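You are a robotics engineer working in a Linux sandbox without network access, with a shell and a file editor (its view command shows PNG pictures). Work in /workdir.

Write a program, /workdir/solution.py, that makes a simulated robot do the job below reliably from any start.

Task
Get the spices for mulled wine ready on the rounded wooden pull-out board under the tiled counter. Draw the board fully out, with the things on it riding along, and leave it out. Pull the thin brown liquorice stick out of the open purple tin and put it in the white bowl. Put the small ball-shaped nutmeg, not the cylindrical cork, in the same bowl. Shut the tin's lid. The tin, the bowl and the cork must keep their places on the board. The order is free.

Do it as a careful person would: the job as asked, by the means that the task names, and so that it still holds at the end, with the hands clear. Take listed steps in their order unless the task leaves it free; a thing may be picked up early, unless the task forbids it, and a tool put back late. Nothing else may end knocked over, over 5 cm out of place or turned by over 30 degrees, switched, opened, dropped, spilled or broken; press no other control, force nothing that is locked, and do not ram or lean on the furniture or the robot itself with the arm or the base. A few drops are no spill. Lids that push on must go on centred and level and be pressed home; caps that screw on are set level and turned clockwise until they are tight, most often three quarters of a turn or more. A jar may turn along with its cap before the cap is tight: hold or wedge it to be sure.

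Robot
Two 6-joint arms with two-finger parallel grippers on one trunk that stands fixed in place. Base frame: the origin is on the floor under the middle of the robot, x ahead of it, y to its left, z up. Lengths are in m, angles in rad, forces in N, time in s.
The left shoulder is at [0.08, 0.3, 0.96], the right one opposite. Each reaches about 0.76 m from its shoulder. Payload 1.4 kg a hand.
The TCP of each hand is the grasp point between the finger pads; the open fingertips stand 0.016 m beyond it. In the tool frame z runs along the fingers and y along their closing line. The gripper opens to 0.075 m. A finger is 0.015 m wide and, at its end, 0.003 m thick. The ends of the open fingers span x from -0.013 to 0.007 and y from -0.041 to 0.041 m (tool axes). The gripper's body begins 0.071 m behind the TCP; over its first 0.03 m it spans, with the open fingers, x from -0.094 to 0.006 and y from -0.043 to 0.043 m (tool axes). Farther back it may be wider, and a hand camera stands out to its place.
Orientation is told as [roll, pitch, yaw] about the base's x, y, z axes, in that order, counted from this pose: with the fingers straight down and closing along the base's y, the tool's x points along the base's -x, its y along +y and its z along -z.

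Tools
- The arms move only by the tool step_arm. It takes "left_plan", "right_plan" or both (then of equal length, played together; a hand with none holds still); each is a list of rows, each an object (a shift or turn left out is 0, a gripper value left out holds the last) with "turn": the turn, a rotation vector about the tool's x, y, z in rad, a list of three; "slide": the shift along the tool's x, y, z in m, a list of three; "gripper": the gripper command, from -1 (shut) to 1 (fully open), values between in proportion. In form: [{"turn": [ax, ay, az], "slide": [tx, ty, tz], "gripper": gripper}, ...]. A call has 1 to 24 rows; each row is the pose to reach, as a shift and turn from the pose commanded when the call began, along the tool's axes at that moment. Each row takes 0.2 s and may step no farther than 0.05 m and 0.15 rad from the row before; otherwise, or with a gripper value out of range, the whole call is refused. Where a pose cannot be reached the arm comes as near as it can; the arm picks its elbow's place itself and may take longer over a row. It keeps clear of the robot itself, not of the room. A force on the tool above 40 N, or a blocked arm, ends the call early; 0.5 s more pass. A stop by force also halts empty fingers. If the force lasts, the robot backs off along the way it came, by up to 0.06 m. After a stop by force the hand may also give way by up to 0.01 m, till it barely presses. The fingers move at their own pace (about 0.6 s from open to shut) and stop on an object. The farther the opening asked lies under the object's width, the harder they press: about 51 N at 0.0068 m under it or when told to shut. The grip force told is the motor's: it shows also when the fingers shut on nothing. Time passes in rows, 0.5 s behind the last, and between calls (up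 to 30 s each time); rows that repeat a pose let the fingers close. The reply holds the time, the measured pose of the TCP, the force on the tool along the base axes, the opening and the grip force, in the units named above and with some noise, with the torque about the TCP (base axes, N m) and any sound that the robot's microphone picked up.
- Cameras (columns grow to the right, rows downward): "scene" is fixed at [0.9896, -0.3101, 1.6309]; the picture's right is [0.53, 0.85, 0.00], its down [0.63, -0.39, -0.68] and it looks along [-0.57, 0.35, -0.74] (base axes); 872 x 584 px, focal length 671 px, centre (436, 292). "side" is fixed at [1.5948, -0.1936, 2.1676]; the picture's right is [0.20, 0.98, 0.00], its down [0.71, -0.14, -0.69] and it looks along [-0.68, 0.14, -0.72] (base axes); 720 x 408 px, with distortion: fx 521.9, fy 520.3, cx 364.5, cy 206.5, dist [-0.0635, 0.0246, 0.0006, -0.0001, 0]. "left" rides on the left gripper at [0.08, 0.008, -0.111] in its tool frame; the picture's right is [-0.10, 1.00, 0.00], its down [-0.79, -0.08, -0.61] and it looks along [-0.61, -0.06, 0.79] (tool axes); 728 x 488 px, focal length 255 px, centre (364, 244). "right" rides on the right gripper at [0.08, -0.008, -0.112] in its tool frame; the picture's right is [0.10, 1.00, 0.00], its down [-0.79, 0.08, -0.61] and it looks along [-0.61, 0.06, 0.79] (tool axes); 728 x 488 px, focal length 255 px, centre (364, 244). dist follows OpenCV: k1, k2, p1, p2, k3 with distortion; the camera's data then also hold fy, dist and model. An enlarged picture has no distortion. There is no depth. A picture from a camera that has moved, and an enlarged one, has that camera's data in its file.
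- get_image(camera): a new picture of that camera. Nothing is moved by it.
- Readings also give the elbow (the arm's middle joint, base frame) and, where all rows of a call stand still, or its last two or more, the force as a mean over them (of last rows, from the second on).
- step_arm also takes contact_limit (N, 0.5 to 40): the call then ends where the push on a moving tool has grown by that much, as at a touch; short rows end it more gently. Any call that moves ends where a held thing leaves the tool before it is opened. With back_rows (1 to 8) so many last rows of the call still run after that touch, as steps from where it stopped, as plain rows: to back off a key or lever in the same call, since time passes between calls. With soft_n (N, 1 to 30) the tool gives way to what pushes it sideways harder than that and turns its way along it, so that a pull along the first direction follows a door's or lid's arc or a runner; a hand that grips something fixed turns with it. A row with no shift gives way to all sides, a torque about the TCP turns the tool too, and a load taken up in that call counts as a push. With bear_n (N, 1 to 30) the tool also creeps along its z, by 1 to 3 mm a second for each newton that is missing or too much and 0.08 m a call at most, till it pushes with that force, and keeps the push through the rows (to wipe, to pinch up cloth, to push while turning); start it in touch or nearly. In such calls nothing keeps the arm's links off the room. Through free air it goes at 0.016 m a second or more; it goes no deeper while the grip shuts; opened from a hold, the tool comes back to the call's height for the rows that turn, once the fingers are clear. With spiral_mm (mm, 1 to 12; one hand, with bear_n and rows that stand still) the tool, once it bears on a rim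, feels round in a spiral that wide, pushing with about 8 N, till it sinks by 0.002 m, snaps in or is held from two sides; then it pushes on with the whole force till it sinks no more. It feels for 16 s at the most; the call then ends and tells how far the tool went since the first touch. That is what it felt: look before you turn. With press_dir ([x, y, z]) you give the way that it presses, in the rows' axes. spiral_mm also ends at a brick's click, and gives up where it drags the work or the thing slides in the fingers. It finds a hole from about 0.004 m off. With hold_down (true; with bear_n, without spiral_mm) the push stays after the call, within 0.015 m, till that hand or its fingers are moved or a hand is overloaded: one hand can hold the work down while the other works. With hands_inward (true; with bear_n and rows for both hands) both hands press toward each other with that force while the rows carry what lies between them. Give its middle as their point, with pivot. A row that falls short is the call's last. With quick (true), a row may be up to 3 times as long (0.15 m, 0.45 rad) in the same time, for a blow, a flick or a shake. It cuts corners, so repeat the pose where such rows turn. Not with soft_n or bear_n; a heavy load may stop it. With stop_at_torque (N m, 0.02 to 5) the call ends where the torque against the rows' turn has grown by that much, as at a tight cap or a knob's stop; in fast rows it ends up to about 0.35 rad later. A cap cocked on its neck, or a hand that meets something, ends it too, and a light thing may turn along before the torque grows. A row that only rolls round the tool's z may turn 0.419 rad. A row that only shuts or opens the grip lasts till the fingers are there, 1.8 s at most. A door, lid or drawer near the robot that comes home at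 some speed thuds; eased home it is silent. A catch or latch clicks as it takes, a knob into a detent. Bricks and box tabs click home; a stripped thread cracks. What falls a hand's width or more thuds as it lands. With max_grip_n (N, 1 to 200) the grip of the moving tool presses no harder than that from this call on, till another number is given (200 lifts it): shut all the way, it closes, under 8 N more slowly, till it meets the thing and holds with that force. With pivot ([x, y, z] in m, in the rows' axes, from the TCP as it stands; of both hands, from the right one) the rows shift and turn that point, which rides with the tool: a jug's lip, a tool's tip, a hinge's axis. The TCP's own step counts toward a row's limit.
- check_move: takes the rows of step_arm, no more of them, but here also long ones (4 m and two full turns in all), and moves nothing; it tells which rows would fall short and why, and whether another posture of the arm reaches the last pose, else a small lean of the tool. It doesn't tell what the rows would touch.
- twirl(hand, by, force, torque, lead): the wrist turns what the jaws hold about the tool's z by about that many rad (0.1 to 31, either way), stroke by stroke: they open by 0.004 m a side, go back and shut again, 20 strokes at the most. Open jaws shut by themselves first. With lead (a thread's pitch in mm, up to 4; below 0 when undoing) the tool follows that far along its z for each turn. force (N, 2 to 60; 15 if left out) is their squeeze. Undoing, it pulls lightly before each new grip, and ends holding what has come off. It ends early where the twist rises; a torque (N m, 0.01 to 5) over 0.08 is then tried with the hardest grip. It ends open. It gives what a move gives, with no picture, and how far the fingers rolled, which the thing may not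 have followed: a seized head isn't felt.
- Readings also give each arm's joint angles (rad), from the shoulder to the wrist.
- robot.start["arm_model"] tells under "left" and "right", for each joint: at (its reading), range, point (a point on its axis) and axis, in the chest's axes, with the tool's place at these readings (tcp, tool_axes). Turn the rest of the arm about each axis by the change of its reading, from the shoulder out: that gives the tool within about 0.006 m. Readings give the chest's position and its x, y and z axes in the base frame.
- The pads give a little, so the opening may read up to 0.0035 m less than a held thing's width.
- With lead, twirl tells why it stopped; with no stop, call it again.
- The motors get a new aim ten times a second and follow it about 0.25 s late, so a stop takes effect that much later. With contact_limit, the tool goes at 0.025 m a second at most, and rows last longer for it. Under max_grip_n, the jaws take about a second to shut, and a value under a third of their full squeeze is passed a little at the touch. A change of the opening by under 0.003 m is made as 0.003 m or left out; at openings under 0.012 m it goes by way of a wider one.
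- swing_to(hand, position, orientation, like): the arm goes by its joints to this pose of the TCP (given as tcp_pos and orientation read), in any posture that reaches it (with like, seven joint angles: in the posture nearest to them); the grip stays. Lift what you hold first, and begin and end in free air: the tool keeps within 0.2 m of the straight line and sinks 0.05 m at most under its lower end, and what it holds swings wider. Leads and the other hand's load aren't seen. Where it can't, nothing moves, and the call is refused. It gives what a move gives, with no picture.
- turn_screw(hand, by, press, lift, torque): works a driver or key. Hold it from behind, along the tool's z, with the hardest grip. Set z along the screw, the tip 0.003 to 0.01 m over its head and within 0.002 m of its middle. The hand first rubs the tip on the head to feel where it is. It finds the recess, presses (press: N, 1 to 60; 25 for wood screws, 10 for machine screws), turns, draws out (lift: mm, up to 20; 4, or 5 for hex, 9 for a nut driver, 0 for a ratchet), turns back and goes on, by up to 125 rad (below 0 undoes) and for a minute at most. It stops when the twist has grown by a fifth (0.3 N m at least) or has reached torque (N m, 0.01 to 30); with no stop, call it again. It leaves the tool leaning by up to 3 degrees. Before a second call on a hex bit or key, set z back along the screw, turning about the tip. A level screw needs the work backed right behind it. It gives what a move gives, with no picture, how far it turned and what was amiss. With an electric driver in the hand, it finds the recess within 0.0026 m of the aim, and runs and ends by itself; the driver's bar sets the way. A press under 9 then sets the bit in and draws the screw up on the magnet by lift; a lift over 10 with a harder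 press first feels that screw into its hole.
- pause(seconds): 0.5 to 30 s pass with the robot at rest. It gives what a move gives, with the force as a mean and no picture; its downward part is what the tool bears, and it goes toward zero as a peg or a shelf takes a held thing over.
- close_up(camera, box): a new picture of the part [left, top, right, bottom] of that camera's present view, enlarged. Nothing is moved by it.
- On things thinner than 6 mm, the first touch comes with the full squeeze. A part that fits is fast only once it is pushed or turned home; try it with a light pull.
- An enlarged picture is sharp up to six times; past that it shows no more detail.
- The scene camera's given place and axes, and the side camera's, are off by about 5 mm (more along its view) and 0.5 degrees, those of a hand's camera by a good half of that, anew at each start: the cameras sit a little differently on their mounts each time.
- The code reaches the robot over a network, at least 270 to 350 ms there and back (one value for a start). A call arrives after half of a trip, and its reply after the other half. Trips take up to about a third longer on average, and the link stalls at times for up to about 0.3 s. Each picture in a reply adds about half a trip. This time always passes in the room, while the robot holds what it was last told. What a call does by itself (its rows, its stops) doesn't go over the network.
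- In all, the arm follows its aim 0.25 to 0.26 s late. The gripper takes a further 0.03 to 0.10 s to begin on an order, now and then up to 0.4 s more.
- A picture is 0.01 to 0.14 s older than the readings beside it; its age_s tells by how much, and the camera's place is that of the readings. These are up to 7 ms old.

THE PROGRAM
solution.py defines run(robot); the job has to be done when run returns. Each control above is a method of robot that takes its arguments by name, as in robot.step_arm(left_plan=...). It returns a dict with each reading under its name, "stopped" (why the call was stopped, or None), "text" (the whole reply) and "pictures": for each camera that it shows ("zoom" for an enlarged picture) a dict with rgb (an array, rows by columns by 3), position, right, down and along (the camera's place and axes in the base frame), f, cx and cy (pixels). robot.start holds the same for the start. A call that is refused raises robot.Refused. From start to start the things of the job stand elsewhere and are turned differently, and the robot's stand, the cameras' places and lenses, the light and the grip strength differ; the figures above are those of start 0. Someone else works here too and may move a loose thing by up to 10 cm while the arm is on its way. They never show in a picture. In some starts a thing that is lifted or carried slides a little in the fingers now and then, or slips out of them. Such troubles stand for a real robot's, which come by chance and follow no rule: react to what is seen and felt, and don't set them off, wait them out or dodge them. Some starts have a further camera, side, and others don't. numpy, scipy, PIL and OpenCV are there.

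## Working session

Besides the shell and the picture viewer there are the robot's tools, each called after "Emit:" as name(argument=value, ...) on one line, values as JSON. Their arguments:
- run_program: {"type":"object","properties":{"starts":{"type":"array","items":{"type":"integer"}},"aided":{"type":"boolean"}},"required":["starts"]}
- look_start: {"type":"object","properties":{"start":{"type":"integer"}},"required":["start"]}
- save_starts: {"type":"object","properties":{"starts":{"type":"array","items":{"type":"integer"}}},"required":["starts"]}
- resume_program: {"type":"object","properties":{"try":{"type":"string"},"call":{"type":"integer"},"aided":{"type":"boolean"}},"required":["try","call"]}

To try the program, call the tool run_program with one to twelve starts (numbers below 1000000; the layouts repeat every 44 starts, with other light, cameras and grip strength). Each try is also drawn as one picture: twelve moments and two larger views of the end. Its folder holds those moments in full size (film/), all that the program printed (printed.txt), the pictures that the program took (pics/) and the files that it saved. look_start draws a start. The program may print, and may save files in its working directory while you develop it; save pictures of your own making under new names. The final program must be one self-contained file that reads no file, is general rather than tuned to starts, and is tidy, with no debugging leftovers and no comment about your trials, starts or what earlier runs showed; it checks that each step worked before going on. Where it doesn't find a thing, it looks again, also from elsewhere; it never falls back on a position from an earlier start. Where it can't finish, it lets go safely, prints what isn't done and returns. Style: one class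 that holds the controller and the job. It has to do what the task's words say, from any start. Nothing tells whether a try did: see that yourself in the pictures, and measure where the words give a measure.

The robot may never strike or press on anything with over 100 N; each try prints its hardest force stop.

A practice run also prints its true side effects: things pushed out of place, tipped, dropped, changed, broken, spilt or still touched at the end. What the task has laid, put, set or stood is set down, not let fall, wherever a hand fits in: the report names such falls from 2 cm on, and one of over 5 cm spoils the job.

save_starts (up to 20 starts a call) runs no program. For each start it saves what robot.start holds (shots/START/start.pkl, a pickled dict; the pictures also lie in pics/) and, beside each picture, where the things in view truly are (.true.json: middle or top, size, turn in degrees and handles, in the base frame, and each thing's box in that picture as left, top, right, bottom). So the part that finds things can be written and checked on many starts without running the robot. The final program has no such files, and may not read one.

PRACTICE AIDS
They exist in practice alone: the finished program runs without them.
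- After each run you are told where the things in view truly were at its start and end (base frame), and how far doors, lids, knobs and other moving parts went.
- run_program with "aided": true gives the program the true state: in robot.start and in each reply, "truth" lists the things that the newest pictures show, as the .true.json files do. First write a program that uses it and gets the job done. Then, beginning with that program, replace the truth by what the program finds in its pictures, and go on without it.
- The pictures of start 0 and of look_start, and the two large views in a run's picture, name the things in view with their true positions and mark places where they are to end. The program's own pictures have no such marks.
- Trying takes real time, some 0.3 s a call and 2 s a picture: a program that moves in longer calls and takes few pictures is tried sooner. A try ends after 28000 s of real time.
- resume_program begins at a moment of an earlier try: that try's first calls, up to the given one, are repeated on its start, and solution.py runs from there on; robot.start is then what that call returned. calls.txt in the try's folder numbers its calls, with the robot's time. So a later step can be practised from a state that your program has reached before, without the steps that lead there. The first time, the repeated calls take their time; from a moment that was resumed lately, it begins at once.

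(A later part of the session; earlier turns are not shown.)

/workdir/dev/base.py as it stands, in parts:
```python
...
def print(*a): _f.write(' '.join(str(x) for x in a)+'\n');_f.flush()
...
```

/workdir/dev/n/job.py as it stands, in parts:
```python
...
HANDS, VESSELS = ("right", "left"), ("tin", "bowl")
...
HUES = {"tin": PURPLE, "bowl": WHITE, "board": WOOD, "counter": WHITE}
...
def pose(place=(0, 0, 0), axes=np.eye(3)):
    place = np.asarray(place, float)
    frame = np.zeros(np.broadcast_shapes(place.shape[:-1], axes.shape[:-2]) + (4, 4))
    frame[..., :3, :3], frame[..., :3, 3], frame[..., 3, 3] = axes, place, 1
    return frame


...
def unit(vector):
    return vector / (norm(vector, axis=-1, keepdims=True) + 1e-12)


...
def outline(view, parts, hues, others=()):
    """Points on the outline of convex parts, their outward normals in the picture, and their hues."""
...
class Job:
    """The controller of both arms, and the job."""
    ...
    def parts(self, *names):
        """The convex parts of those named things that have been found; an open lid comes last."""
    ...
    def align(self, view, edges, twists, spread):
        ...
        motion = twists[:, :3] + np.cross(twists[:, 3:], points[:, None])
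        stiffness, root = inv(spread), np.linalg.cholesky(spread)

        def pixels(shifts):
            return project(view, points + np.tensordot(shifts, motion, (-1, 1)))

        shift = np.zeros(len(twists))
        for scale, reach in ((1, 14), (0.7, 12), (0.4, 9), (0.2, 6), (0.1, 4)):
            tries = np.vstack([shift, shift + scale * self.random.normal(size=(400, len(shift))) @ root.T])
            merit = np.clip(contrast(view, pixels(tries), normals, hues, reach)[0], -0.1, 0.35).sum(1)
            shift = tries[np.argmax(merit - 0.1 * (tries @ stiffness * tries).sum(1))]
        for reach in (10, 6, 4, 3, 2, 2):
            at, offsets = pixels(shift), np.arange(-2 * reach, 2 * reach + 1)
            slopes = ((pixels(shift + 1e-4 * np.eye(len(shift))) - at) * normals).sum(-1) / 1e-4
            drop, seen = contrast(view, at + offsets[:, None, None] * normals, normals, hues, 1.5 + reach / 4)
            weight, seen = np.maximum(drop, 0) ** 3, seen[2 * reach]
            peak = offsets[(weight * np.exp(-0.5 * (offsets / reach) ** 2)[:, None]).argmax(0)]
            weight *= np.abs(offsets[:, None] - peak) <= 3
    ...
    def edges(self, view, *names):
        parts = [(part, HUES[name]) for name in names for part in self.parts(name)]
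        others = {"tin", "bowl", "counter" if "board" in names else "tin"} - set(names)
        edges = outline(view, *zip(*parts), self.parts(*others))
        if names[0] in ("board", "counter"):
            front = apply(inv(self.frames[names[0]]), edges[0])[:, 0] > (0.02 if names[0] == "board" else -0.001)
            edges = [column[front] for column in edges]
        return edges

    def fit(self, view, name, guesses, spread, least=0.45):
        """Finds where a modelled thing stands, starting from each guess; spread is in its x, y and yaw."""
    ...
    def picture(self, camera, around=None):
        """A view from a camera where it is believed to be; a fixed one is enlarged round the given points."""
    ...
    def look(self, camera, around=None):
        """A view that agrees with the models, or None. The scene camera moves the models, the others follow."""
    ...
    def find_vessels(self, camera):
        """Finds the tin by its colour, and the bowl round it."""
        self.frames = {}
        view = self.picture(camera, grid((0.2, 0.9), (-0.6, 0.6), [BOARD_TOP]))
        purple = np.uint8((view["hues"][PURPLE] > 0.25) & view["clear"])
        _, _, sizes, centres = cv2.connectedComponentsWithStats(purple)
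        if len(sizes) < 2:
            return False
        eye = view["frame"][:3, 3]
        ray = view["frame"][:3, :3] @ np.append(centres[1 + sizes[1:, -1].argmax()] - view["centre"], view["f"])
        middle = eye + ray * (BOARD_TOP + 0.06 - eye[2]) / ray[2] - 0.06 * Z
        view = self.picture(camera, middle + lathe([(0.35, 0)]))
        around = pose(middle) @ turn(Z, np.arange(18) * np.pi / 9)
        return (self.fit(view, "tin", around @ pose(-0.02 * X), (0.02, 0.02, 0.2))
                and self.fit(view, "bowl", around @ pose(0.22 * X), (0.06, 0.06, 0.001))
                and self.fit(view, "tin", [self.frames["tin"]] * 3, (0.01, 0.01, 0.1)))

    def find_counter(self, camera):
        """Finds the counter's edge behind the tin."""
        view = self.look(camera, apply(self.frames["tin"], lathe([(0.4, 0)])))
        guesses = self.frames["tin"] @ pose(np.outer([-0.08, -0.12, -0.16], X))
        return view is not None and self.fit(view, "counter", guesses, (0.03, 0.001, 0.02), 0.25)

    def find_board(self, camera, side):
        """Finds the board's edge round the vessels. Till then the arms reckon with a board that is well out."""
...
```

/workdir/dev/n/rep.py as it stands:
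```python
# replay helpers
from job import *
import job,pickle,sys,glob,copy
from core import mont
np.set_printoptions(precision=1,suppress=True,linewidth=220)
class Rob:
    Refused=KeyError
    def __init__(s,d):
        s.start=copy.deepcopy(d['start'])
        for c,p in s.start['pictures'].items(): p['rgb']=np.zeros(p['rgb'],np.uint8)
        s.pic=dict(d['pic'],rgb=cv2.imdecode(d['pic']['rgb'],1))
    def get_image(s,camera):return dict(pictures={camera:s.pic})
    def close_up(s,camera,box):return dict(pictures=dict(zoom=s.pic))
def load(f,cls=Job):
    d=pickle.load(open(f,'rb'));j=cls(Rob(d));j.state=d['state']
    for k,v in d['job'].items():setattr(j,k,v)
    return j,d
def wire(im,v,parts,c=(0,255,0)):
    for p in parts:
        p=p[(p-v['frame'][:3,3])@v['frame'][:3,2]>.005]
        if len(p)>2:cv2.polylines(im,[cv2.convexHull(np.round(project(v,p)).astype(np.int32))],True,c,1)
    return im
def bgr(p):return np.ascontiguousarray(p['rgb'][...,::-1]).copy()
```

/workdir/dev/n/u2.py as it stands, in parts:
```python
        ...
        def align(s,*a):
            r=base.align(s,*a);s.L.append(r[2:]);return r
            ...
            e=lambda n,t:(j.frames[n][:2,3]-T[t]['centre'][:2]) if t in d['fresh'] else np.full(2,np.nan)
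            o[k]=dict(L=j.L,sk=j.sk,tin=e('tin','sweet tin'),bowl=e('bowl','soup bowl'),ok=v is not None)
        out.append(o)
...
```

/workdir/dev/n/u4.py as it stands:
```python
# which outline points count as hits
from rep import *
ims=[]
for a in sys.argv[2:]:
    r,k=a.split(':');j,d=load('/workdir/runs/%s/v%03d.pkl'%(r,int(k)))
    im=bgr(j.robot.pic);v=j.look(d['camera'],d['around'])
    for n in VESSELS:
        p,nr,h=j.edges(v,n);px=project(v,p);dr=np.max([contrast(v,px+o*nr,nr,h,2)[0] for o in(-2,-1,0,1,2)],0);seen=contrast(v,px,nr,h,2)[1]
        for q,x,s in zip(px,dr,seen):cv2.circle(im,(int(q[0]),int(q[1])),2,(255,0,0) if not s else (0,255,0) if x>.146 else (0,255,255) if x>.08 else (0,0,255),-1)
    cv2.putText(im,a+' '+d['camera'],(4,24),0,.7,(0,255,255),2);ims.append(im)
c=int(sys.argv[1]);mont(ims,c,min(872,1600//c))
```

View /workdir/dev/a.png

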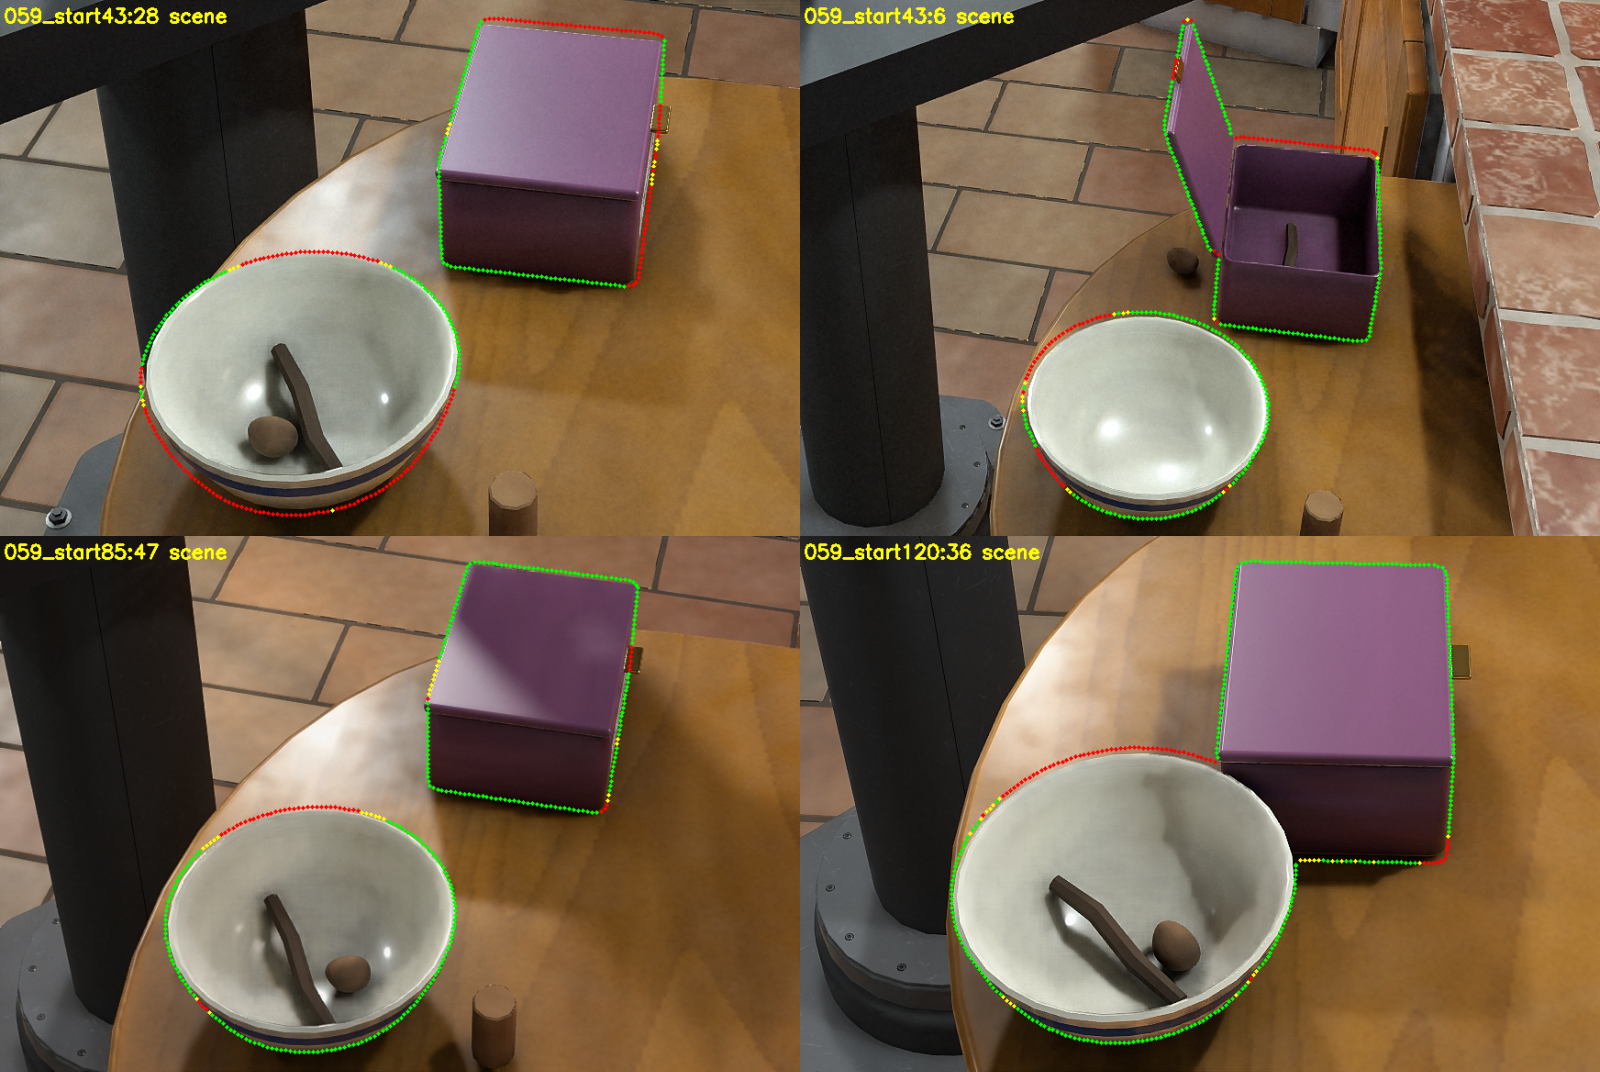

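```bash
cd /workdir/dev/n; export OMP_NUM_THREADS=1 OPENBLAS_NUM_THREADS=1; cat > u5.py <<'E'
# the scene camera's error along its view, from the vessels' sizes
from rep import *
def depth(j,v,name):
    g=j.frames[name];ray=unit(g[:3,3]+.04*Z-v['frame'][:3,3])
    tw=np.array([[*g[:3,0],0,0,0],[*g[:3,1],0,0,0],[*np.cross(g[:3,3],Z),*Z],[*ray,0,0,0]])
    s,c,h,n=j.align(v,j.edges(v,name),tw,np.diag([.01,.01,.05 if name=='tin' else .001,.02])**2)
    return s[3],c[3,3]**.5,h/n
R=[]
for pat in sys.argv[1:]:
  for r in sorted(glob.glob('/workdir/runs/'+pat)):
    fs=[]
    for f in sorted(glob.glob(r+'/v*.pkl'))[:7]:
        d=pickle.load(open(f,'rb'))
        if d['camera']=='scene' and 'look' in d['caller'] and 'survey' in d['caller']:fs.append(f)
    if not fs:continue
    o=[]
    for f in (fs[0],fs[-1]):
        j,d=load(f);v=j.look('scene',d['around']);o+=[depth(j,v,n) for n in VESSELS]
    T=d['T'];tb=np.array(T['soup bowl']['centre'][:2])-T['sweet tin']['centre'][:2]
    e=lambda:((j.frames['bowl']-j.frames['tin'])[:2,3]-tb,j.frames['tin'][:2,3]-T['sweet tin']['centre'][:2])
    e0=e();dd=(o[2][0]+o[3][0])/2
    ray=unit((j.frames['bowl']+j.frames['tin'])[:3,3]/2-v['frame'][:3,3])
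    j.camera_shift['scene']=j.camera_shift['scene']-dd*ray@v['frame'][:3,:3];j.look('scene',d['around']);e1=e()
    print(r[14:],*['%.0f(%.1f %.2f)'%(a*1e3,b*1e3,c) for a,b,c in o],'rel',e0[0]*1e3,e1[0]*1e3,'abs',e0[1]*1e3,e1[1]*1e3)
    R.append([x[0] for x in o]+[norm(e0[0]),norm(e1[0]),norm(e0[1]),norm(e1[1])])
R=np.array(R)*1e3;print(R.mean(0),R.std(0));print(np.corrcoef(R[:,:4].T).round(2)*100)
E
python3 u5.py '059_*' '058_*' '052_*'
```

```text
059_start114 4(3.9 0.74) 10(5.7 1.00) 6(2.0 0.74) 12(2.7 0.98) rel [-5.6  7.2] [-2.4  2.3] abs [-10.5  -3.8] [-13.   -0.6]
059_start120 17(3.9 0.93) 10(2.9 0.91) 15(2.5 0.78) 11(1.7 0.90) rel [0.  2.2] [-1.8  1.2] abs [ 7.2 -8.7] [ 9.8 -9.9]
059_start121 1(5.0 0.78) -12(3.1 0.95) 3(3.1 0.65) -12(1.8 0.85) rel [ 0.1 -7. ] [-0.1 -5. ] abs [13.4  5.3] [13.5  4.1]
059_start123 -11(3.3 0.91) -11(3.2 1.00) -13(1.8 0.89) -10(1.7 1.00) rel [ 2.4 -3.1] [2. 1.] abs [-6.   1.2] [-5.6 -1. ]
059_start129 11(3.8 0.92) 5(3.1 0.99) 13(2.6 0.88) 3(2.2 0.98) rel [0.6 0.2] [ 1.3 -1.1] abs [-2.5  5.4] [-3.1  5.4]
059_start43 27(4.0 0.95) 16(2.7 0.91) 31(2.6 0.93) 17(1.8 0.88) rel [-0.9  1.7] [-1.4  0.4] abs [ 14.2 -13.4] [ 17.  -13.4]
059_start78 -9(4.5 0.86) -8(3.3 1.00) -9(2.7 0.86) -5(1.8 1.00) rel [2.5 0.5] [0.4 1.9] abs [-3.  -0.5] [-1.5 -1. ]
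059_start79 10(3.8 0.95) 6(3.2 0.96) 6(2.0 0.85) 8(1.8 0.96) rel [1.8 1.9] [3.  0.1] abs [ 1.2 -0.6] [0.5 0.7]
059_start80 4(3.6 0.97) 1(2.6 0.96) 5(2.3 0.90) 2(1.5 0.95) rel [2.9 0.2] [ 3.5 -0.5] abs [-12.1  -4.3] [-12.7  -3.8]
059_start82 22(5.8 0.94) 4(5.4 0.99) 24(3.0 0.83) 8(2.5 0.97) rel [-0.1  0.5] [-0.6  0.1] abs [ 8.3 -2.2] [ 7.9 -2.6]
059_start84 8(3.9 0.93) 3(3.2 1.00) 4(2.2 0.89) 2(1.8 0.98) rel [-1.5  0.1] [-1.  -0.5] abs [ 6.5 -0.8] [ 5.9 -0.3]
059_start85 8(4.4 0.89) 6(2.7 0.92) 5(3.3 0.77) 7(1.9 0.92) rel [0.4 2. ] [-0.3  1.8] abs [-1.7 -0.2] [-0.2 -0.9]
058_start131 -2(3.9 0.88) -11(3.4 0.71) -1(2.2 0.92) -12(2.0 0.66) rel [ 3.  -2.8] [ 0.3 -0.6] abs [0.  2.9] [1.2 2. ]
058_start175 -2(5.2 0.96) -16(5.0 0.78) -6(3.4 0.83) -16(2.8 0.76) rel [ 3.9 -1.5] [ 4.  -1.1] abs [-12.9  13. ] [-12.2  12.3]
058_start200 2(3.9 0.96) -3(2.8 0.95) 7(2.0 0.78) -2(1.7 0.94) rel [ 0.8 -0.9] [ 1.1 -1.4] abs [ 1.  -4.3] [ 0.8 -3.7]
058_start203 20(5.2 0.86) 9(3.9 0.99) 31(2.9 0.77) 10(1.6 0.99) rel [-0.7  4.4] [ 1.1 -1.1] abs [  9.1 -11. ] [ 8.2 -7.7]
058_start43 27(4.0 0.95) 16(2.7 0.91) 31(2.6 0.93) 17(1.8 0.88) rel [-1.   1.8] [-1.4  0.4] abs [ 14.3 -13.5] [ 17.  -13.4]
058_start76 -7(5.4 0.85) -7(9.1 0.80) 4(2.2 0.72) -5(3.0 0.96) rel [0.5 2.2] [0.5 2.2] abs [-0.1 -0.1] [-0.1 -0.1]
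058_start77 -7(3.4 0.96) -4(4.0 1.00) -7(1.7 0.91) -1(1.8 1.00) rel [0.9 0.3] [1.2 1.6] abs [-1.2  4.8] [-1.7  3.9]
058_start79 10(3.8 0.94) 6(3.2 0.96) 5(2.0 0.82) 8(1.8 0.97) rel [1.8 1.9] [2.9 0.2] abs [ 1.2 -0.6] [0.6 0.6]
058_start81 11(4.2 0.88) -5(2.5 0.92) 8(3.2 0.85) -3(1.8 0.92) rel [ 1.6 -3.3] [ 1.5 -3.9] abs [-5.8 12.5] [-5.9 13.1]
058_start83 19(6.1 0.66) -2(6.0 0.95) 18(3.2 0.49) 2(3.1 0.98) rel [0.8 1.6] [ 0.5 -0.7] abs [2.2 6. ] [2.7 6. ]
058_start85 8(4.4 0.89) 6(2.7 0.92) 5(3.3 0.77) 7(1.9 0.92) rel [0.4 2. ] [-0.3  1.9] abs [-1.7 -0.2] [-0.2 -0.9]
058_start86 7(4.7 0.70) -5(2.9 0.98) 6(2.6 0.67) -3(1.5 0.99) rel [2.4 0.3] [2.1 0.1] abs [-7.5  1.9] [-7.4  1.9]
052_start106 3(2.0 0.83) -3(1.5 0.91) 3(2.0 0.83) -3(1.5 0.91) rel [ 1.7 -2.3] [ 1.7 -2.2] abs [-2.   0.5] [-1.9  0.3]
052_start111 17(2.1 0.73) 1(2.7 0.99) 17(2.1 0.73) 1(2.7 0.99) rel [0.2 2.6] [-1.5  1.3] abs [3.6 8.6] [6.5 8.5]
052_start112 3(3.8 0.86) 1(2.8 0.89) 3(3.8 0.86) 1(2.8 0.89) rel [-0.7  0. ] [-0.6 -0.2] abs [4.9 0.4] [4.7 0.7]
052_start113 -14(2.1 0.88) -16(1.7 1.00) -14(2.1 0.88) -16(1.7 1.00) rel [-1.3 -3.5] [-0.9 -0.2] abs [-16.    5.2] [-15.    2.3]
052_start114 6(2.0 0.73) 12(2.9 0.96) 6(2.0 0.73) 12(2.9 0.96) rel [-5.5  7.2] [-2.3  2.2] abs [-10.5  -3.9] [-13.1  -0.7]
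052_start116 3(2.8 0.83) -2(1.9 0.98) 3(2.8 0.83) -2(1.9 0.98) rel [-0.3  0.2] [-0.1 -0.1] abs [-7.9  0. ] [-8.   0.1]
052_start117 -2(2.4 0.75) -4(2.9 0.96) -2(2.4 0.75) -4(2.9 0.96) rel [-1.3 -0.5] [-1.3  0.3] abs [-9.2  4.7] [-9.3  4.6]
052_start118 32(2.7 0.94) 8(2.7 0.92) 32(2.7 0.94) 8(2.7 0.92) rel [-4.9  1.9] [-2.   0.1] abs [ 18.9 -18.2] [ 15.5 -17. ]
052_start119 -13(2.5 0.85) -8(1.5 0.92) -13(2.5 0.85) -8(1.5 0.92) rel [ 3.2 -4.3] [ 3.5 -0. ] abs [-23.4  14.4] [-23.5  11.7]
052_start150 -15(3.2 0.75) -10(1.8 1.00) -15(3.2 0.75) -10(1.8 1.00) rel [-2.9 -4.7] [-3.   1.5] abs [11.7  6.7] [11.2  2.8]
052_start152 17(2.8 0.88) 2(1.7 0.93) 17(2.8 0.88) 2(1.7 0.93) rel [-0.4  1.7] [ 1.7 -0.2] abs [ 3.  -3.4] [ 1.1 -1.8]
052_start68 24(3.4 0.85) 3(2.8 0.67) 24(3.4 0.85) 3(2.8 0.67) rel [ 1.1 -0.7] [-1.  -0.2] abs [ 9.  -3.1] [11.5 -3.7]
[ 6.6 -0.1  6.9  0.9  3.   2.1  9.5  9.3] [12.   8.4 12.8  8.5  2.1  1.1  6.8  6.9]
[[100.  75.  96.  75.]
 [ 75. 100.  74.  99.]
 [ 96.  74. 100.  74.]
 [ 75.  99.  74. 100.]]
```

```bash
cd /workdir/dev/n; export OMP_NUM_THREADS=1 OPENBLAS_NUM_THREADS=1; python3 - <<'E'
s=open('job.py').read()
a='''        return (self.fit(view, "tin", around @ pose(-0.02 * X), (0.02, 0.02, 0.2))
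                and self.fit(view, "bowl", around @ pose(0.22 * X), (0.06, 0.06, 0.001))
                and self.fit(view, "tin", [self.frames["tin"]] * 3, (0.01, 0.01, 0.1)))
'''
assert a in s
s=s.replace(a,'''        found = (self.fit(view, "tin", around @ pose(-0.02 * X), (0.02, 0.02, 0.2), 0.35)
                 and self.fit(view, "bowl", around @ pose(0.22 * X), (0.06, 0.06, 0.001), 0.35)
                 and self.fit(view, "tin", [self.frames["tin"]] * 3, (0.01, 0.01, 0.1), 0.35))
        if found:
            self.range_camera(camera)
        return found

    def range_camera(self, camera):
        """Finds from the vessels' sizes in its picture how far a fixed camera is off along its view."""
        view = self.picture(camera, np.vstack(self.parts(*VESSELS)))
        for name in VESSELS:
            ray = unit(self.frames[name][:3, 3] + 0.04 * Z - view["frame"][:3, 3])
            twists = np.c_[[X, Y, ray], np.zeros((3, 3))]
            farther = self.align(view, self.edges(view, name), twists, np.diag([0.01, 0.01, 0.02]) ** 2)[0][2]
            self.camera_shift[camera] -= farther / len(VESSELS) * ray @ view["frame"][:3, :3]
''')
open('job.py','w').write(s)
E
cat > u6.py <<'E'
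# scene looks with and without the camera's ranging
from rep import *
class J(Job):
    def align(s,*a):
        r=Job.align(s,*a);s.L.append(r[2:]);return r
    def seek(s,v,n):return False
out=[]
for pat in sys.argv[1:]:
  for r in sorted(glob.glob('/workdir/runs/'+pat)):
    V=[]
    for f in sorted(glob.glob(r+'/v*.pkl')):
        d=pickle.load(open(f,'rb'))
        if d['camera']=='scene' and 'look' in d['caller'] and 'board' in d['job']['frames'] and 'put_down' not in d['caller']:V.append(f)
    f=[f for f in V if 'survey' in pickle.load(open(f,'rb'))['caller']][-1]
    j,d=load(f,J);j.L=[];j.range_camera('scene');sh=j.camera_shift['scene'];R=[]
    for f in V[::2]:
        o=[]
        for s in (0*sh,sh):
            j,d=load(f,J);j.L=[];j.camera_shift['scene']=s;j.look('scene',d['around']);o+=[a/b for a,b in j.L]
        R.append(o)
    R=np.array(R)*100;print(r[14:],sh*1e3,'min',R.min(0).astype(int),'median',np.median(R,0).astype(int));out.append(R)
print(np.percentile(np.vstack(out),[1,3,10,25,50],axis=0).T)
E
time python3 u6.py '059_*' '058_*' '052_*'
```

```text
059_start114 [ 1.4 -1.1 -8.9] min [61 74 73 94] median [68 89 77 97]
059_start120 [ -1.6  -2.3 -12.1] min [72 54 62 74] median [82 56 77 81]
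059_start121 [0.9 1.2 4.7] min [69  2 74 21] median [95 68 87 84]
059_start123 [0.7 1.4 8.3] min [61 84 63 89] median [ 69  92  81 100]
059_start129 [-1.2 -0.9 -8. ] min [74 90 83 91] median [76 96 88 97]
059_start43 [ -3.   -3.8 -23.3] min [45 44 74 60] median [51 45 75 68]
059_start78 [0.5 0.9 5.2] min [ 73 100  72 100] median [ 86 100  82 100]
059_start79 [-0.6 -1.2 -6.7] min [67 68 81 93] median [70 84 92 94]
059_start80 [-0.5 -0.5 -3.6] min [89 93 92 89] median [91 93 94 94]
059_start82 [ -1.6  -2.  -17. ] min [62 75 87 94] median [68 83 90 95]
059_start84 [-0.4 -0.6 -3.5] min [81 96 86 96] median [82 97 89 97]
059_start85 [-0.9 -1.  -6.2] min [50 61 65 69] median [63 68 71 70]
058_start131 [0.2 1.4 6.1] min [76 50 86 59] median [84 58 89 67]
058_start175 [ 0.9  1.6 11.2] min [67 39 85 47] median [77 42 86 54]
058_start200 [0.4 0.5 3.1] min [79 80 79 81] median [85 85 85 84]
058_start203 [ -3.3  -1.4 -20.1] min [60 86 71 80] median [68 92 82 94]
058_start43 [ -3.   -3.8 -23.2] min [46 43 74 60] median [53 44 76 68]
058_start76 [-0.  -0.3  0.5] min [80 86 84 86] median [ 96 100  96 100]
058_start77 [-0.4  0.5  3.2] min [ 89 100  95  99] median [ 93 100  95 100]
058_start79 [-0.6 -1.2 -6.5] min [66 65 80 91] median [72 88 90 94]
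058_start81 [0.1 0.4 1.2] min [80 84 81 84] median [84 85 84 84]
058_start83 [  1.4  -3.6 -14.6] min [42 95 54 71] median [59 98 91 88]
058_start85 [-0.9 -1.  -6.1] min [51 12 60 67] median [60 65 69 71]
058_start86 [-0.5 -0.  -1.1] min [59 79 60 78] median [64 87 64 87]
052_start106 [0.  0.4 1.6] min [78 79 76 80] median [78 80 77 84]
052_start111 [ 1.8 -0.4 -8.6] min [54 71 79 78] median [78 99 93 91]
052_start112 [-0.4 -0.3 -3.3] min [75 86 79 88] median [82 88 86 88]
052_start113 [ 1.5  2.3 15. ] min [58 53 76 94] median [65 62 81 98]
052_start114 [ 0.9 -0.6 -6.5] min [61 74 65 20] median [64 84 74 92]
052_start116 [-0.1  0.  -0.5] min [81 97 82 97] median [91 97 91 97]
052_start117 [-0.4 -0.1  2.6] min [68 17 69 17] median [ 82  99  86 100]
052_start118 [ -1.5  -1.7 -14.4] min [49 71 71 77] median [57 78 79 80]
052_start119 [0.8 1.1 6.2] min [70 80 70 87] median [79 82 71 92]
052_start150 [0.5 1.3 5.5] min [ 78  79  80 100] median [ 89  86  89 100]
052_start152 [-1.6 -1.1 -9.6] min [65 90 76 76] median [75 91 90 82]
052_start68 [ -2.3  -1.7 -16.1] min [54 51 79 47] median [69 53 90 49]
[[46.5 49.6 59.7 68.1 76.9]
 [28.4 43.7 54.6 70.4 88. ]
 [60.9 63.9 71.6 77.5 85.5]
 [34.4 48.  68.9 82.  92.8]]
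real	1m14.856s
user	1m12.249s
sys	0m2.428s
```

```bash
cd /workdir/dev/n; export OMP_NUM_THREADS=1 OPENBLAS_NUM_THREADS=1; cat > u7.py <<'E'
# the survey's fits on the logged pictures
from rep import *
class R2(Rob):
    def __init__(s,ds):
        Rob.__init__(s,ds[0]);s.q=[dict(d['pic'],rgb=cv2.imdecode(d['pic']['rgb'],1)) for d in ds]
    def close_up(s,camera,box):
        if s.q:s.pic=s.q.pop(0)
        return dict(pictures=dict(zoom=s.pic))
class J(Job):
    def align(s,*a):
        r=Job.align(s,*a);s.L.append(r[2:]);return r
    def fit(s,v,n,*a):
        s.L=[];r=Job.fit(s,v,n,*a);h,k=max(s.L);s.o.append((n,r,h/k));return r
seen=set();A=[]
for pat in sys.argv[1:]:
  for r in sorted(glob.glob('/workdir/runs/'+pat))[::-1]:
    n=r.split('start')[1]
    if n in seen or not glob.glob(r+'/v003.pkl'):continue
    ds=[pickle.load(open(r+'/v%03d.pkl'%k,'rb')) for k in(1,2)]
    if ds[0]['camera']!='scene' or 'survey' not in ds[1]['caller']:continue
    seen.add(n);j=J(R2(ds));j.state=ds[1]['state'];j.o=[];j.L=[]
    ok=j.find_vessels('scene');T=ds[1]['T']
    if ok:
        j.look('scene',ds[1]['around']);j.find_counter('scene')
        j.frames['board']=j.frames['tin'];j.find_board('scene',0.)
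        off=j.frames['tin'][:2,3]-T['sweet tin']['centre'][:2]
        tb=np.array(T['pull-out board']['centre'][:2])-.108*np.array([1,1])/2**.5
        e=[norm(j.frames['bowl'][:2,3]-T['soup bowl']['centre'][:2]-off),norm(j.frames['board'][:2,3]-tb-off)]
        A.append([x[2] for x in j.o[:3]+j.o[-2:]]+[x*10 for x in e])
    if not all(x[1] for x in j.o) or min(x[2] for x in j.o[:3])<.6 or max(e)>.012:print(r[14:],*['%s %s %.2f'%x for x in j.o],np.array(e)*1e3)
print(len(A));print(np.percentile(np.array(A)*100,[0,3,10,50,90,100],axis=0).T)
E
time timeout 575 python3 u7.py '05[2-9]_*' '04[45]_*' '03[0-9]_*'
```

```text
059_start85 tin True 0.75 bowl True 0.94 tin True 0.81 tin True 0.87 bowl True 0.93 tin True 0.87 bowl True 0.93 counter True 0.93 tin True 0.87 bowl True 0.93 board True 0.54 [ 1.5 13.8]
059_start79 tin True 0.79 bowl True 0.96 tin True 0.83 tin True 0.91 bowl True 0.96 tin True 0.92 bowl True 0.96 counter True 0.93 tin True 0.92 bowl True 0.96 board False 0.38 [  3.2 133.6]
059_start43 tin True 0.63 bowl True 0.60 tin True 0.65 tin True 0.87 bowl True 0.91 tin True 0.88 bowl True 0.90 counter True 0.94 tin True 0.88 bowl True 0.90 board False 0.37 [  2.2 100.7]
059_start121 tin True 0.64 bowl True 0.67 tin True 0.81 tin True 0.84 bowl True 0.94 tin True 0.85 bowl True 0.94 counter True 0.86 tin True 0.85 bowl True 0.94 board False 0.21 [ 5.1 78.8]
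058_start83 tin True 0.66 bowl True 0.75 tin True 0.51 tin True 0.60 bowl True 1.00 tin True 0.60 bowl True 1.00 counter True 1.00 tin True 0.60 bowl True 1.00 board True 0.66 [19.6 20. ]
058_start200 tin True 0.78 bowl True 0.95 tin True 0.91 tin True 0.88 bowl True 0.95 tin True 0.88 bowl True 0.95 counter True 0.97 tin True 0.88 bowl True 0.95 board False 0.48 [ 0.7 80.3]
058_start175 tin True 0.94 bowl True 0.64 tin True 0.94 tin True 0.88 bowl True 0.80 tin True 0.88 bowl True 0.79 counter True 0.91 tin True 0.88 bowl True 0.79 board False 0.44 [  4.4 103. ]
058_start131 tin True 0.91 bowl True 0.68 tin True 0.91 tin True 0.92 bowl True 0.64 tin True 0.92 bowl True 0.65 counter True 0.99 tin True 0.92 bowl True 0.65 board False 0.37 [  0.6 106.9]
055_start30 tin True 0.92 bowl True 0.95 tin True 0.88 tin True 0.89 bowl True 0.97 tin True 0.89 bowl True 0.97 counter True 1.00 tin True 0.89 bowl True 0.97 board True 0.60 [ 0.9 13. ]
052_start68 tin True 0.71 bowl True 0.67 tin True 0.73 tin True 0.83 bowl True 0.57 tin True 0.82 bowl True 0.56 counter True 1.00 tin True 0.80 bowl True 0.56 board False 0.20 [ 0.7 86.7]
052_start118 tin True 0.59 bowl True 0.87 tin True 0.65 tin True 0.73 bowl True 0.93 tin True 0.76 bowl True 0.93 counter True 0.98 tin True 0.76 bowl True 0.93 board False 0.46 [  2.8 116.9]
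052_start111 tin True 0.76 bowl True 0.79 tin True 0.54 tin True 0.80 bowl True 0.88 tin True 0.80 bowl True 0.88 counter True 0.93 tin True 0.80 bowl True 0.88 board True 0.77 [2. 5.]
045_start102 tin True 0.85 bowl True 0.58 tin True 0.90 tin True 0.90 bowl False 0.40 bowl False 0.52 tin True 0.90 bowl False 0.40 bowl False 0.52 counter True 0.88 tin True 0.90 bowl False 0.40 bowl False 0.52 board True 0.65 [5.2 1. ]
044_start97 tin True 0.94 bowl True 0.72 tin True 0.98 tin True 0.97 bowl True 0.70 tin True 0.97 bowl True 0.70 counter True 1.00 tin True 0.97 bowl True 0.70 board False 0.48 [ 6.3 99.6]
044_start95 tin True 0.86 bowl True 0.65 tin True 0.82 tin True 0.88 bowl True 0.92 tin True 0.89 bowl True 0.92 counter True 0.98 tin True 0.89 bowl True 0.92 board False 0.36 [ 2.4 98.9]
044_start93 tin True 0.60 bowl True 0.92 tin True 0.59 tin True 0.86 bowl True 0.96 tin True 0.86 bowl True 0.96 counter True 1.00 tin True 0.86 bowl True 0.96 board True 0.56 [0.6 1.4]
034_start70 tin True 0.50 bowl True 0.69 tin True 0.68 tin True 0.86 bowl True 0.87 tin True 0.86 bowl True 0.87 counter True 0.97 tin True 0.86 bowl True 0.87 board True 0.89 [0.9 1.9]
034_start51 tin True 0.72 bowl True 0.86 tin True 0.79 tin True 0.93 bowl True 1.00 tin True 0.93 bowl True 1.00 counter True 0.98 tin True 0.93 bowl True 1.00 board False 0.44 [ 2.6 94.4]
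034_start115 tin True 0.58 bowl True 0.88 tin True 0.77 tin True 0.77 bowl True 0.86 tin True 0.77 bowl True 0.85 counter True 1.00 tin True 0.77 bowl True 0.85 board True 0.64 [1.  2.4]
033_start73 tin True 0.60 bowl True 0.79 tin True 0.53 tin True 0.70 bowl True 0.94 tin True 0.70 bowl True 0.95 counter True 0.92 tin True 0.70 bowl True 0.95 board True 0.53 [2.2 3.2]
88
[[ 49.8  59.2  63.1  75.6  91.1  98.5]
 [ 58.3  61.4  67.8  93.5 100.  100. ]
 [ 50.7  56.9  69.   80.8  91.  100. ]
 [ 51.7  65.8  86.2  95.8 100.  100. ]
 [ 20.3  36.7  45.6  74.4  92.8 100. ]
 [  0.1   0.4   0.7   1.7   3.7  19.6]
 [  0.1   0.6   1.1   2.7  82.2 133.6]]
real	5m29.978s
user	5m28.256s
sys	0m1.587s
```

```bash
cd /workdir/dev/n; export OMP_NUM_THREADS=1 OPENBLAS_NUM_THREADS=1; python3 u4.py 2 058_start83:3 058_start83:5 052_start111:3 045_start102:3; head -12 ../../runs/058_start83/log.txt | cut -c1-150
```

```text
  5   5.0  look#3 scene 60/63 True dtin [0.1 0.3] off [1.8 5.7]
  6   5.0  look#4 scene 63/66 True dtin [-0.1 -0.3] off [1.7 5.4]
  7   5.0  look#5 scene 103/106 True dtin [-0.1  0.9] off [1.6 6.3]
  7   5.0  > draw_board
  8   5.0   look#6 scene 91/93 True dtin [1.1 0.4] off [2.7 6.6]
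  8   5.0     rec cork board boa:0.60  (unseen)
  8   5.0     rec nutmeg board tin:0.25 boa:0.60 nearc:0.23 err [2. 1. 1.] 
 12  23.1   look#7 right 166/187 OK d [  0.4  -5.3 -19. ] [-3.   2.1 -1.2] err [-0.1  1.1  0.5  1.9  1.5 -0.1] [2.6 3.8 0. ]
 15  26.9   look#8 right 103/135 OK d [1.5 3.1 1.1] [-0.1  0.9 -0.2] err [0.  1.  0.4 2.8 1.6 0.4] [7.6 6.7 1.1]
 16  28.7   grip right 0.075 -> 0.0750 F [-7.  -3.  -2.8]
 27  47.0   grip right 0.000 -> 0.0304 F [-2.5 -1.  -0.3]
 46  71.1   pull (np.float64(0.15665014631947666), True) room 0.149 F [16.3 13.2 -6.4]
```

View /workdir/dev/a.png

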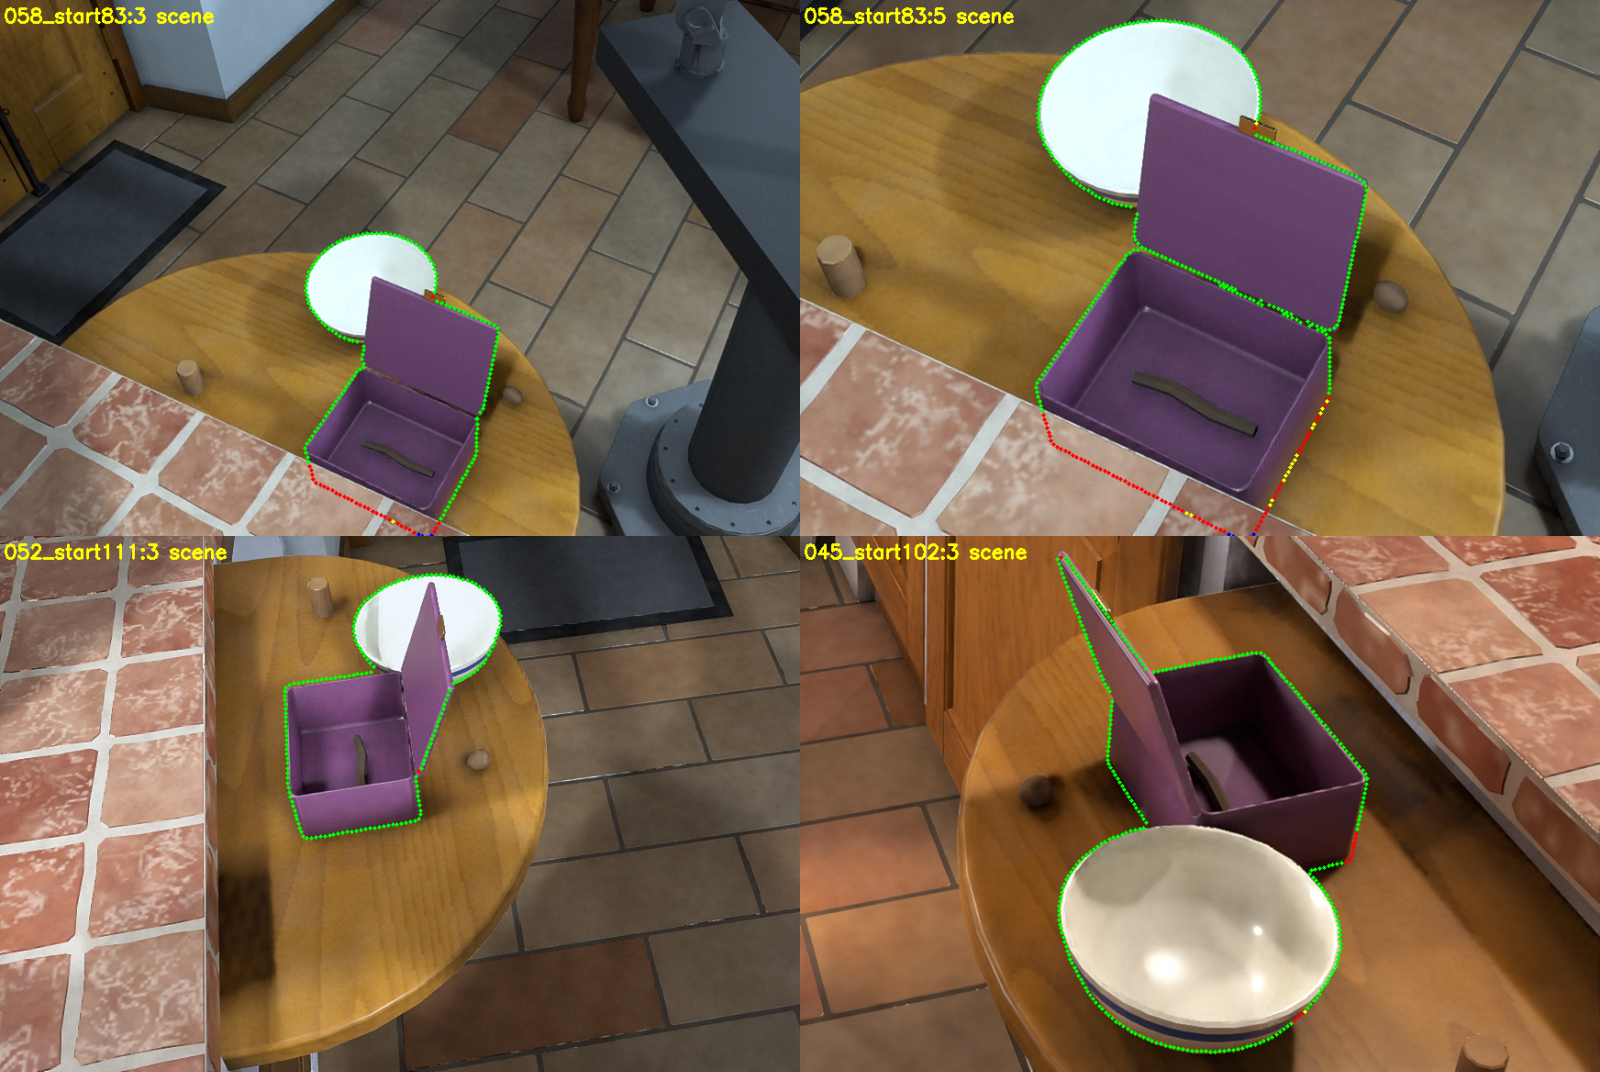

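```bash
cd /workdir/dev/n; export OMP_NUM_THREADS=1 OPENBLAS_NUM_THREADS=1; cat > u8.py <<'E'
import sys;A=sys.argv[1:];sys.argv=sys.argv[:1]
src=open('u7.py').read().split('seen=set()')[0];exec(src)
class K(J):
    def fit(s,v,n,*a):
        r=J.fit(s,v,n,*a);t={'tin':'sweet tin','bowl':'soup bowl'}.get(n)
        if t and r:print('  ',n,sorted(s.L)[-4:],(s.frames[n][:2,3]-s.T[t]['centre'][:2])*1e3,np.degrees(np.arctan2(*s.frames[n][1::-1,0])).round(1),s.camera_shift['scene']*1e3)
        return r
np.set_printoptions(legacy='1.25')
for r in A:
  for seed in range(3):
    ds=[pickle.load(open('/workdir/runs/'+r+'/v%03d.pkl'%k,'rb')) for k in(1,2)]
    j=K(R2(ds));j.state=ds[1]['state'];j.o=[];j.L=[];j.T=ds[1]['T'];j.random=np.random.default_rng(seed);print(r,seed)
    j.find_vessels('scene');j.find_counter('scene');j.look('scene',ds[1]['around'])
E
python3 u8.py 058_start83
```

```text
058_start83 0
   tin [(57, 136), (61, 166), (80, 171), (115, 174)] [1.8 5.9] -135.0 [0. 0. 0.]
   bowl [(69, 85), (69, 91), (72, 97), (77, 103)] [3.  7.4] -40.0 [0. 0. 0.]
   tin [(77, 152), (77, 152), (77, 152)] [ -9.2 -11.4] -133.6 [0. 0. 0.]
   tin [(85, 141)] [ -9.5 -10.2] -133.5 [ 0.7 -2.  -8.3]
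   bowl [(68, 68)] [3.2 4.9] -40.0 [ 0.7 -2.  -8.3]
   tin [(84, 141)] [ -9.5 -10.2] -133.5 [ 0.7 -2.  -8.3]
   bowl [(69, 69)] [3.1 4.9] -40.0 [ 0.7 -2.  -8.3]
058_start83 1
   tin [(55, 147), (61, 166), (80, 171), (115, 174)] [1.8 5.9] -135.0 [0. 0. 0.]
   bowl [(69, 85), (69, 91), (72, 97), (77, 103)] [3.  7.4] -40.0 [0. 0. 0.]
   tin [(77, 152), (77, 152), (77, 152)] [ -9.2 -11.4] -133.6 [0. 0. 0.]
   tin [(85, 141)] [ -9.5 -10.2] -133.5 [ 0.7 -2.  -8.3]
   bowl [(68, 68)] [3.2 4.9] -40.0 [ 0.7 -2.  -8.3]
   tin [(84, 141)] [ -9.5 -10.2] -133.5 [ 0.7 -2.  -8.3]
   bowl [(69, 69)] [3.1 4.9] -40.0 [ 0.7 -2.  -8.3]
058_start83 2
   tin [(55, 147), (61, 166), (80, 171), (115, 174)] [1.8 5.9] -135.0 [0. 0. 0.]
   bowl [(69, 85), (69, 91), (72, 97), (77, 103)] [3.  7.4] -40.0 [0. 0. 0.]
   tin [(77, 152), (77, 152), (77, 152)] [ -9.2 -11.4] -133.6 [0. 0. 0.]
   tin [(85, 141)] [ -9.5 -10.2] -133.5 [ 0.7 -2.  -8.3]
   bowl [(68, 68)] [3.2 4.9] -40.0 [ 0.7 -2.  -8.3]
   tin [(84, 141)] [ -9.5 -10.2] -133.5 [ 0.7 -2.  -8.3]
   bowl [(69, 69)] [3.1 4.9] -40.0 [ 0.7 -2.  -8.3]
```

```bash
cd /workdir/dev/n; export OMP_NUM_THREADS=1 OPENBLAS_NUM_THREADS=1; python3 - <<'E'
s=open('job.py').read()
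a='''            tries = np.vstack([shift, shift + scale * self.random.normal(size=(400, len(shift))) @ root.T])
'''
assert a in s
s=s.replace(a,'''            tries = np.vstack([shift, 0 * shift, shift + scale * self.random.normal(size=(400, len(shift))) @ root.T])
''')
a='''        parts = [(part, HUES[name]) for name in names for part in self.parts(name)]
        others = {"tin", "bowl", "counter" if "board" in names else "tin"} - set(names)
        edges = outline(view, *zip(*parts), self.parts(*others))
'''
assert a in s
s=s.replace(a,'''        """The outline of the named things, where no other thing overlaps it."""
        parts = [(part, HUES[name]) for name in names for part in self.parts(name)]
        others = [name for name in VESSELS if name not in names]
        if "counter" in self.frames and "counter" not in names:
            others += ["counter"] * bool("board" in names or (inv(self.frames["counter"]) @ view["frame"])[0, 3] < 0)
        edges = outline(view, *zip(*parts), self.parts(*others))
''')
open('job.py','w').write(s)
E
python3 u8.py 058_start83 | head -9;  time timeout 560 python3 u7.py '05[2-9]_*' '04[45]_*' '03[0-9]_*'
```

```text
058_start83 0
   tin [(57, 136), (61, 166), (80, 171), (115, 174)] [1.8 5.9] -135.0 [0. 0. 0.]
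   bowl [(69, 85), (69, 91), (72, 97), (77, 103)] [3.  7.4] -40.0 [0. 0. 0.]
   tin [(77, 152), (77, 152), (77, 152)] [ -9.2 -11.4] -133.6 [0. 0. 0.]
   tin [(85, 141)] [ -9.5 -10.2] -133.5 [ 0.7 -2.  -8.3]
   bowl [(68, 68)] [3.2 4.9] -40.0 [ 0.7 -2.  -8.3]
   tin [(79, 108)] [0.8 3.8] -135.5 [ 0.7 -2.  -8.3]
   bowl [(71, 72)] [3.  4.9] -40.0 [ 0.7 -2.  -8.3]
058_start83 1
059_start85 tin True 0.75 bowl True 0.94 tin True 0.81 tin True 0.87 bowl True 0.93 tin True 0.87 bowl True 0.93 counter True 0.92 tin True 0.87 bowl True 0.93 board True 0.53 [ 1.5 13.8]
059_start79 tin True 0.79 bowl True 0.96 tin True 0.83 tin True 0.91 bowl True 0.96 tin True 0.92 bowl True 0.96 counter True 0.93 tin True 0.92 bowl True 0.96 board False 0.38 [  3.2 133.6]
059_start43 tin True 0.63 bowl True 0.60 tin True 0.65 tin True 0.87 bowl True 0.91 tin True 0.88 bowl True 0.90 counter True 0.94 tin True 0.88 bowl True 0.90 board False 0.37 [  2.2 100.7]
059_start121 tin True 0.64 bowl True 0.67 tin True 0.81 tin True 0.84 bowl True 0.94 tin True 0.85 bowl True 0.94 counter True 0.86 tin True 0.85 bowl True 0.94 board False 0.21 [ 5.1 78.8]
058_start83 tin True 0.66 bowl True 0.75 tin True 0.51 tin True 0.60 bowl True 1.00 tin True 0.60 bowl True 1.00 counter True 1.00 tin True 0.73 bowl True 0.99 board True 0.66 [2.4 2.8]
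058_start200 tin True 0.78 bowl True 0.95 tin True 0.91 tin True 0.88 bowl True 0.95 tin True 0.88 bowl True 0.95 counter True 0.99 tin True 0.88 bowl True 0.95 board False 0.41 [ 0.7 80.1]
058_start175 tin True 0.94 bowl True 0.64 tin True 0.94 tin True 0.88 bowl True 0.80 tin True 0.88 bowl True 0.79 counter True 0.91 tin True 0.88 bowl True 0.79 board False 0.44 [  4.4 103. ]
058_start131 tin True 0.91 bowl True 0.68 tin True 0.91 tin True 0.92 bowl True 0.64 tin True 0.92 bowl True 0.65 counter True 0.99 tin True 0.92 bowl True 0.65 board False 0.37 [  0.6 106.9]
055_start30 tin True 0.92 bowl True 0.95 tin True 0.88 tin True 0.89 bowl True 0.97 tin True 0.89 bowl True 0.97 counter True 1.00 tin True 0.89 bowl True 0.97 board True 0.60 [ 0.9 13. ]
052_start68 tin True 0.71 bowl True 0.67 tin True 0.73 tin True 0.83 bowl True 0.57 tin True 0.82 bowl True 0.56 counter True 1.00 tin True 0.80 bowl True 0.56 board False 0.20 [ 0.7 86.7]
052_start118 tin True 0.59 bowl True 0.87 tin True 0.65 tin True 0.73 bowl True 0.93 tin True 0.76 bowl True 0.93 counter True 0.98 tin True 0.76 bowl True 0.93 board False 0.46 [  2.8 116.9]
052_start111 tin True 0.76 bowl True 0.79 tin True 0.54 tin True 0.80 bowl True 0.88 tin True 0.80 bowl True 0.88 counter True 0.93 tin True 0.80 bowl True 0.88 board True 0.77 [2. 5.]
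045_start102 tin True 0.85 bowl True 0.58 tin True 0.90 tin True 0.90 bowl False 0.40 bowl False 0.52 tin True 0.90 bowl False 0.40 bowl False 0.52 counter True 0.88 tin True 0.90 bowl False 0.40 bowl False 0.52 board True 0.65 [5.2 1. ]
044_start97 tin True 0.94 bowl True 0.72 tin True 0.98 tin True 0.97 bowl True 0.70 tin True 0.97 bowl True 0.70 counter True 1.00 tin True 0.97 bowl True 0.70 board False 0.48 [ 6.3 99.6]
044_start95 tin True 0.86 bowl True 0.65 tin True 0.82 tin True 0.88 bowl True 0.92 tin True 0.89 bowl True 0.92 counter True 0.98 tin True 0.89 bowl True 0.92 board False 0.36 [ 2.4 98.9]
044_start93 tin True 0.60 bowl True 0.92 tin True 0.59 tin True 0.86 bowl True 0.96 tin True 0.86 bowl True 0.96 counter True 1.00 tin True 0.86 bowl True 0.96 board True 0.56 [0.6 1.4]
034_start70 tin True 0.50 bowl True 0.69 tin True 0.68 tin True 0.86 bowl True 0.87 tin True 0.86 bowl True 0.87 counter True 0.35 tin True 0.86 bowl True 0.87 board True 0.85 [0.9 5.1]
034_start51 tin True 0.72 bowl True 0.86 tin True 0.79 tin True 0.93 bowl True 1.00 tin True 0.93 bowl True 1.00 counter True 0.98 tin True 0.93 bowl True 1.00 board False 0.44 [ 2.6 94.4]
034_start115 tin True 0.58 bowl True 0.88 tin True 0.77 tin True 0.77 bowl True 0.86 tin True 0.77 bowl True 0.85 counter True 1.00 tin True 0.77 bowl True 0.85 board True 0.64 [1.  2.4]
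033_start73 tin True 0.60 bowl True 0.79 tin True 0.53 tin True 0.70 bowl True 0.94 tin True 0.70 bowl True 0.95 counter True 0.92 tin True 0.70 bowl True 0.95 board True 0.53 [2.2 3.2]
88
[[ 49.8  59.2  63.1  75.6  91.1  98.5]
 [ 58.3  61.4  67.8  93.5 100.  100. ]
 [ 50.7  56.9  69.   80.8  91.  100. ]
 [ 51.7  65.8  86.2  95.8 100.  100. ]
 [ 20.3  36.5  44.8  74.4  92.8 100. ]
 [  0.1   0.4   0.7   1.7   3.5   6.3]
 [  0.1   0.6   1.1   2.7  82.  133.6]]
real	5m56.316s
user	5m53.380s
sys	0m1.652s
```

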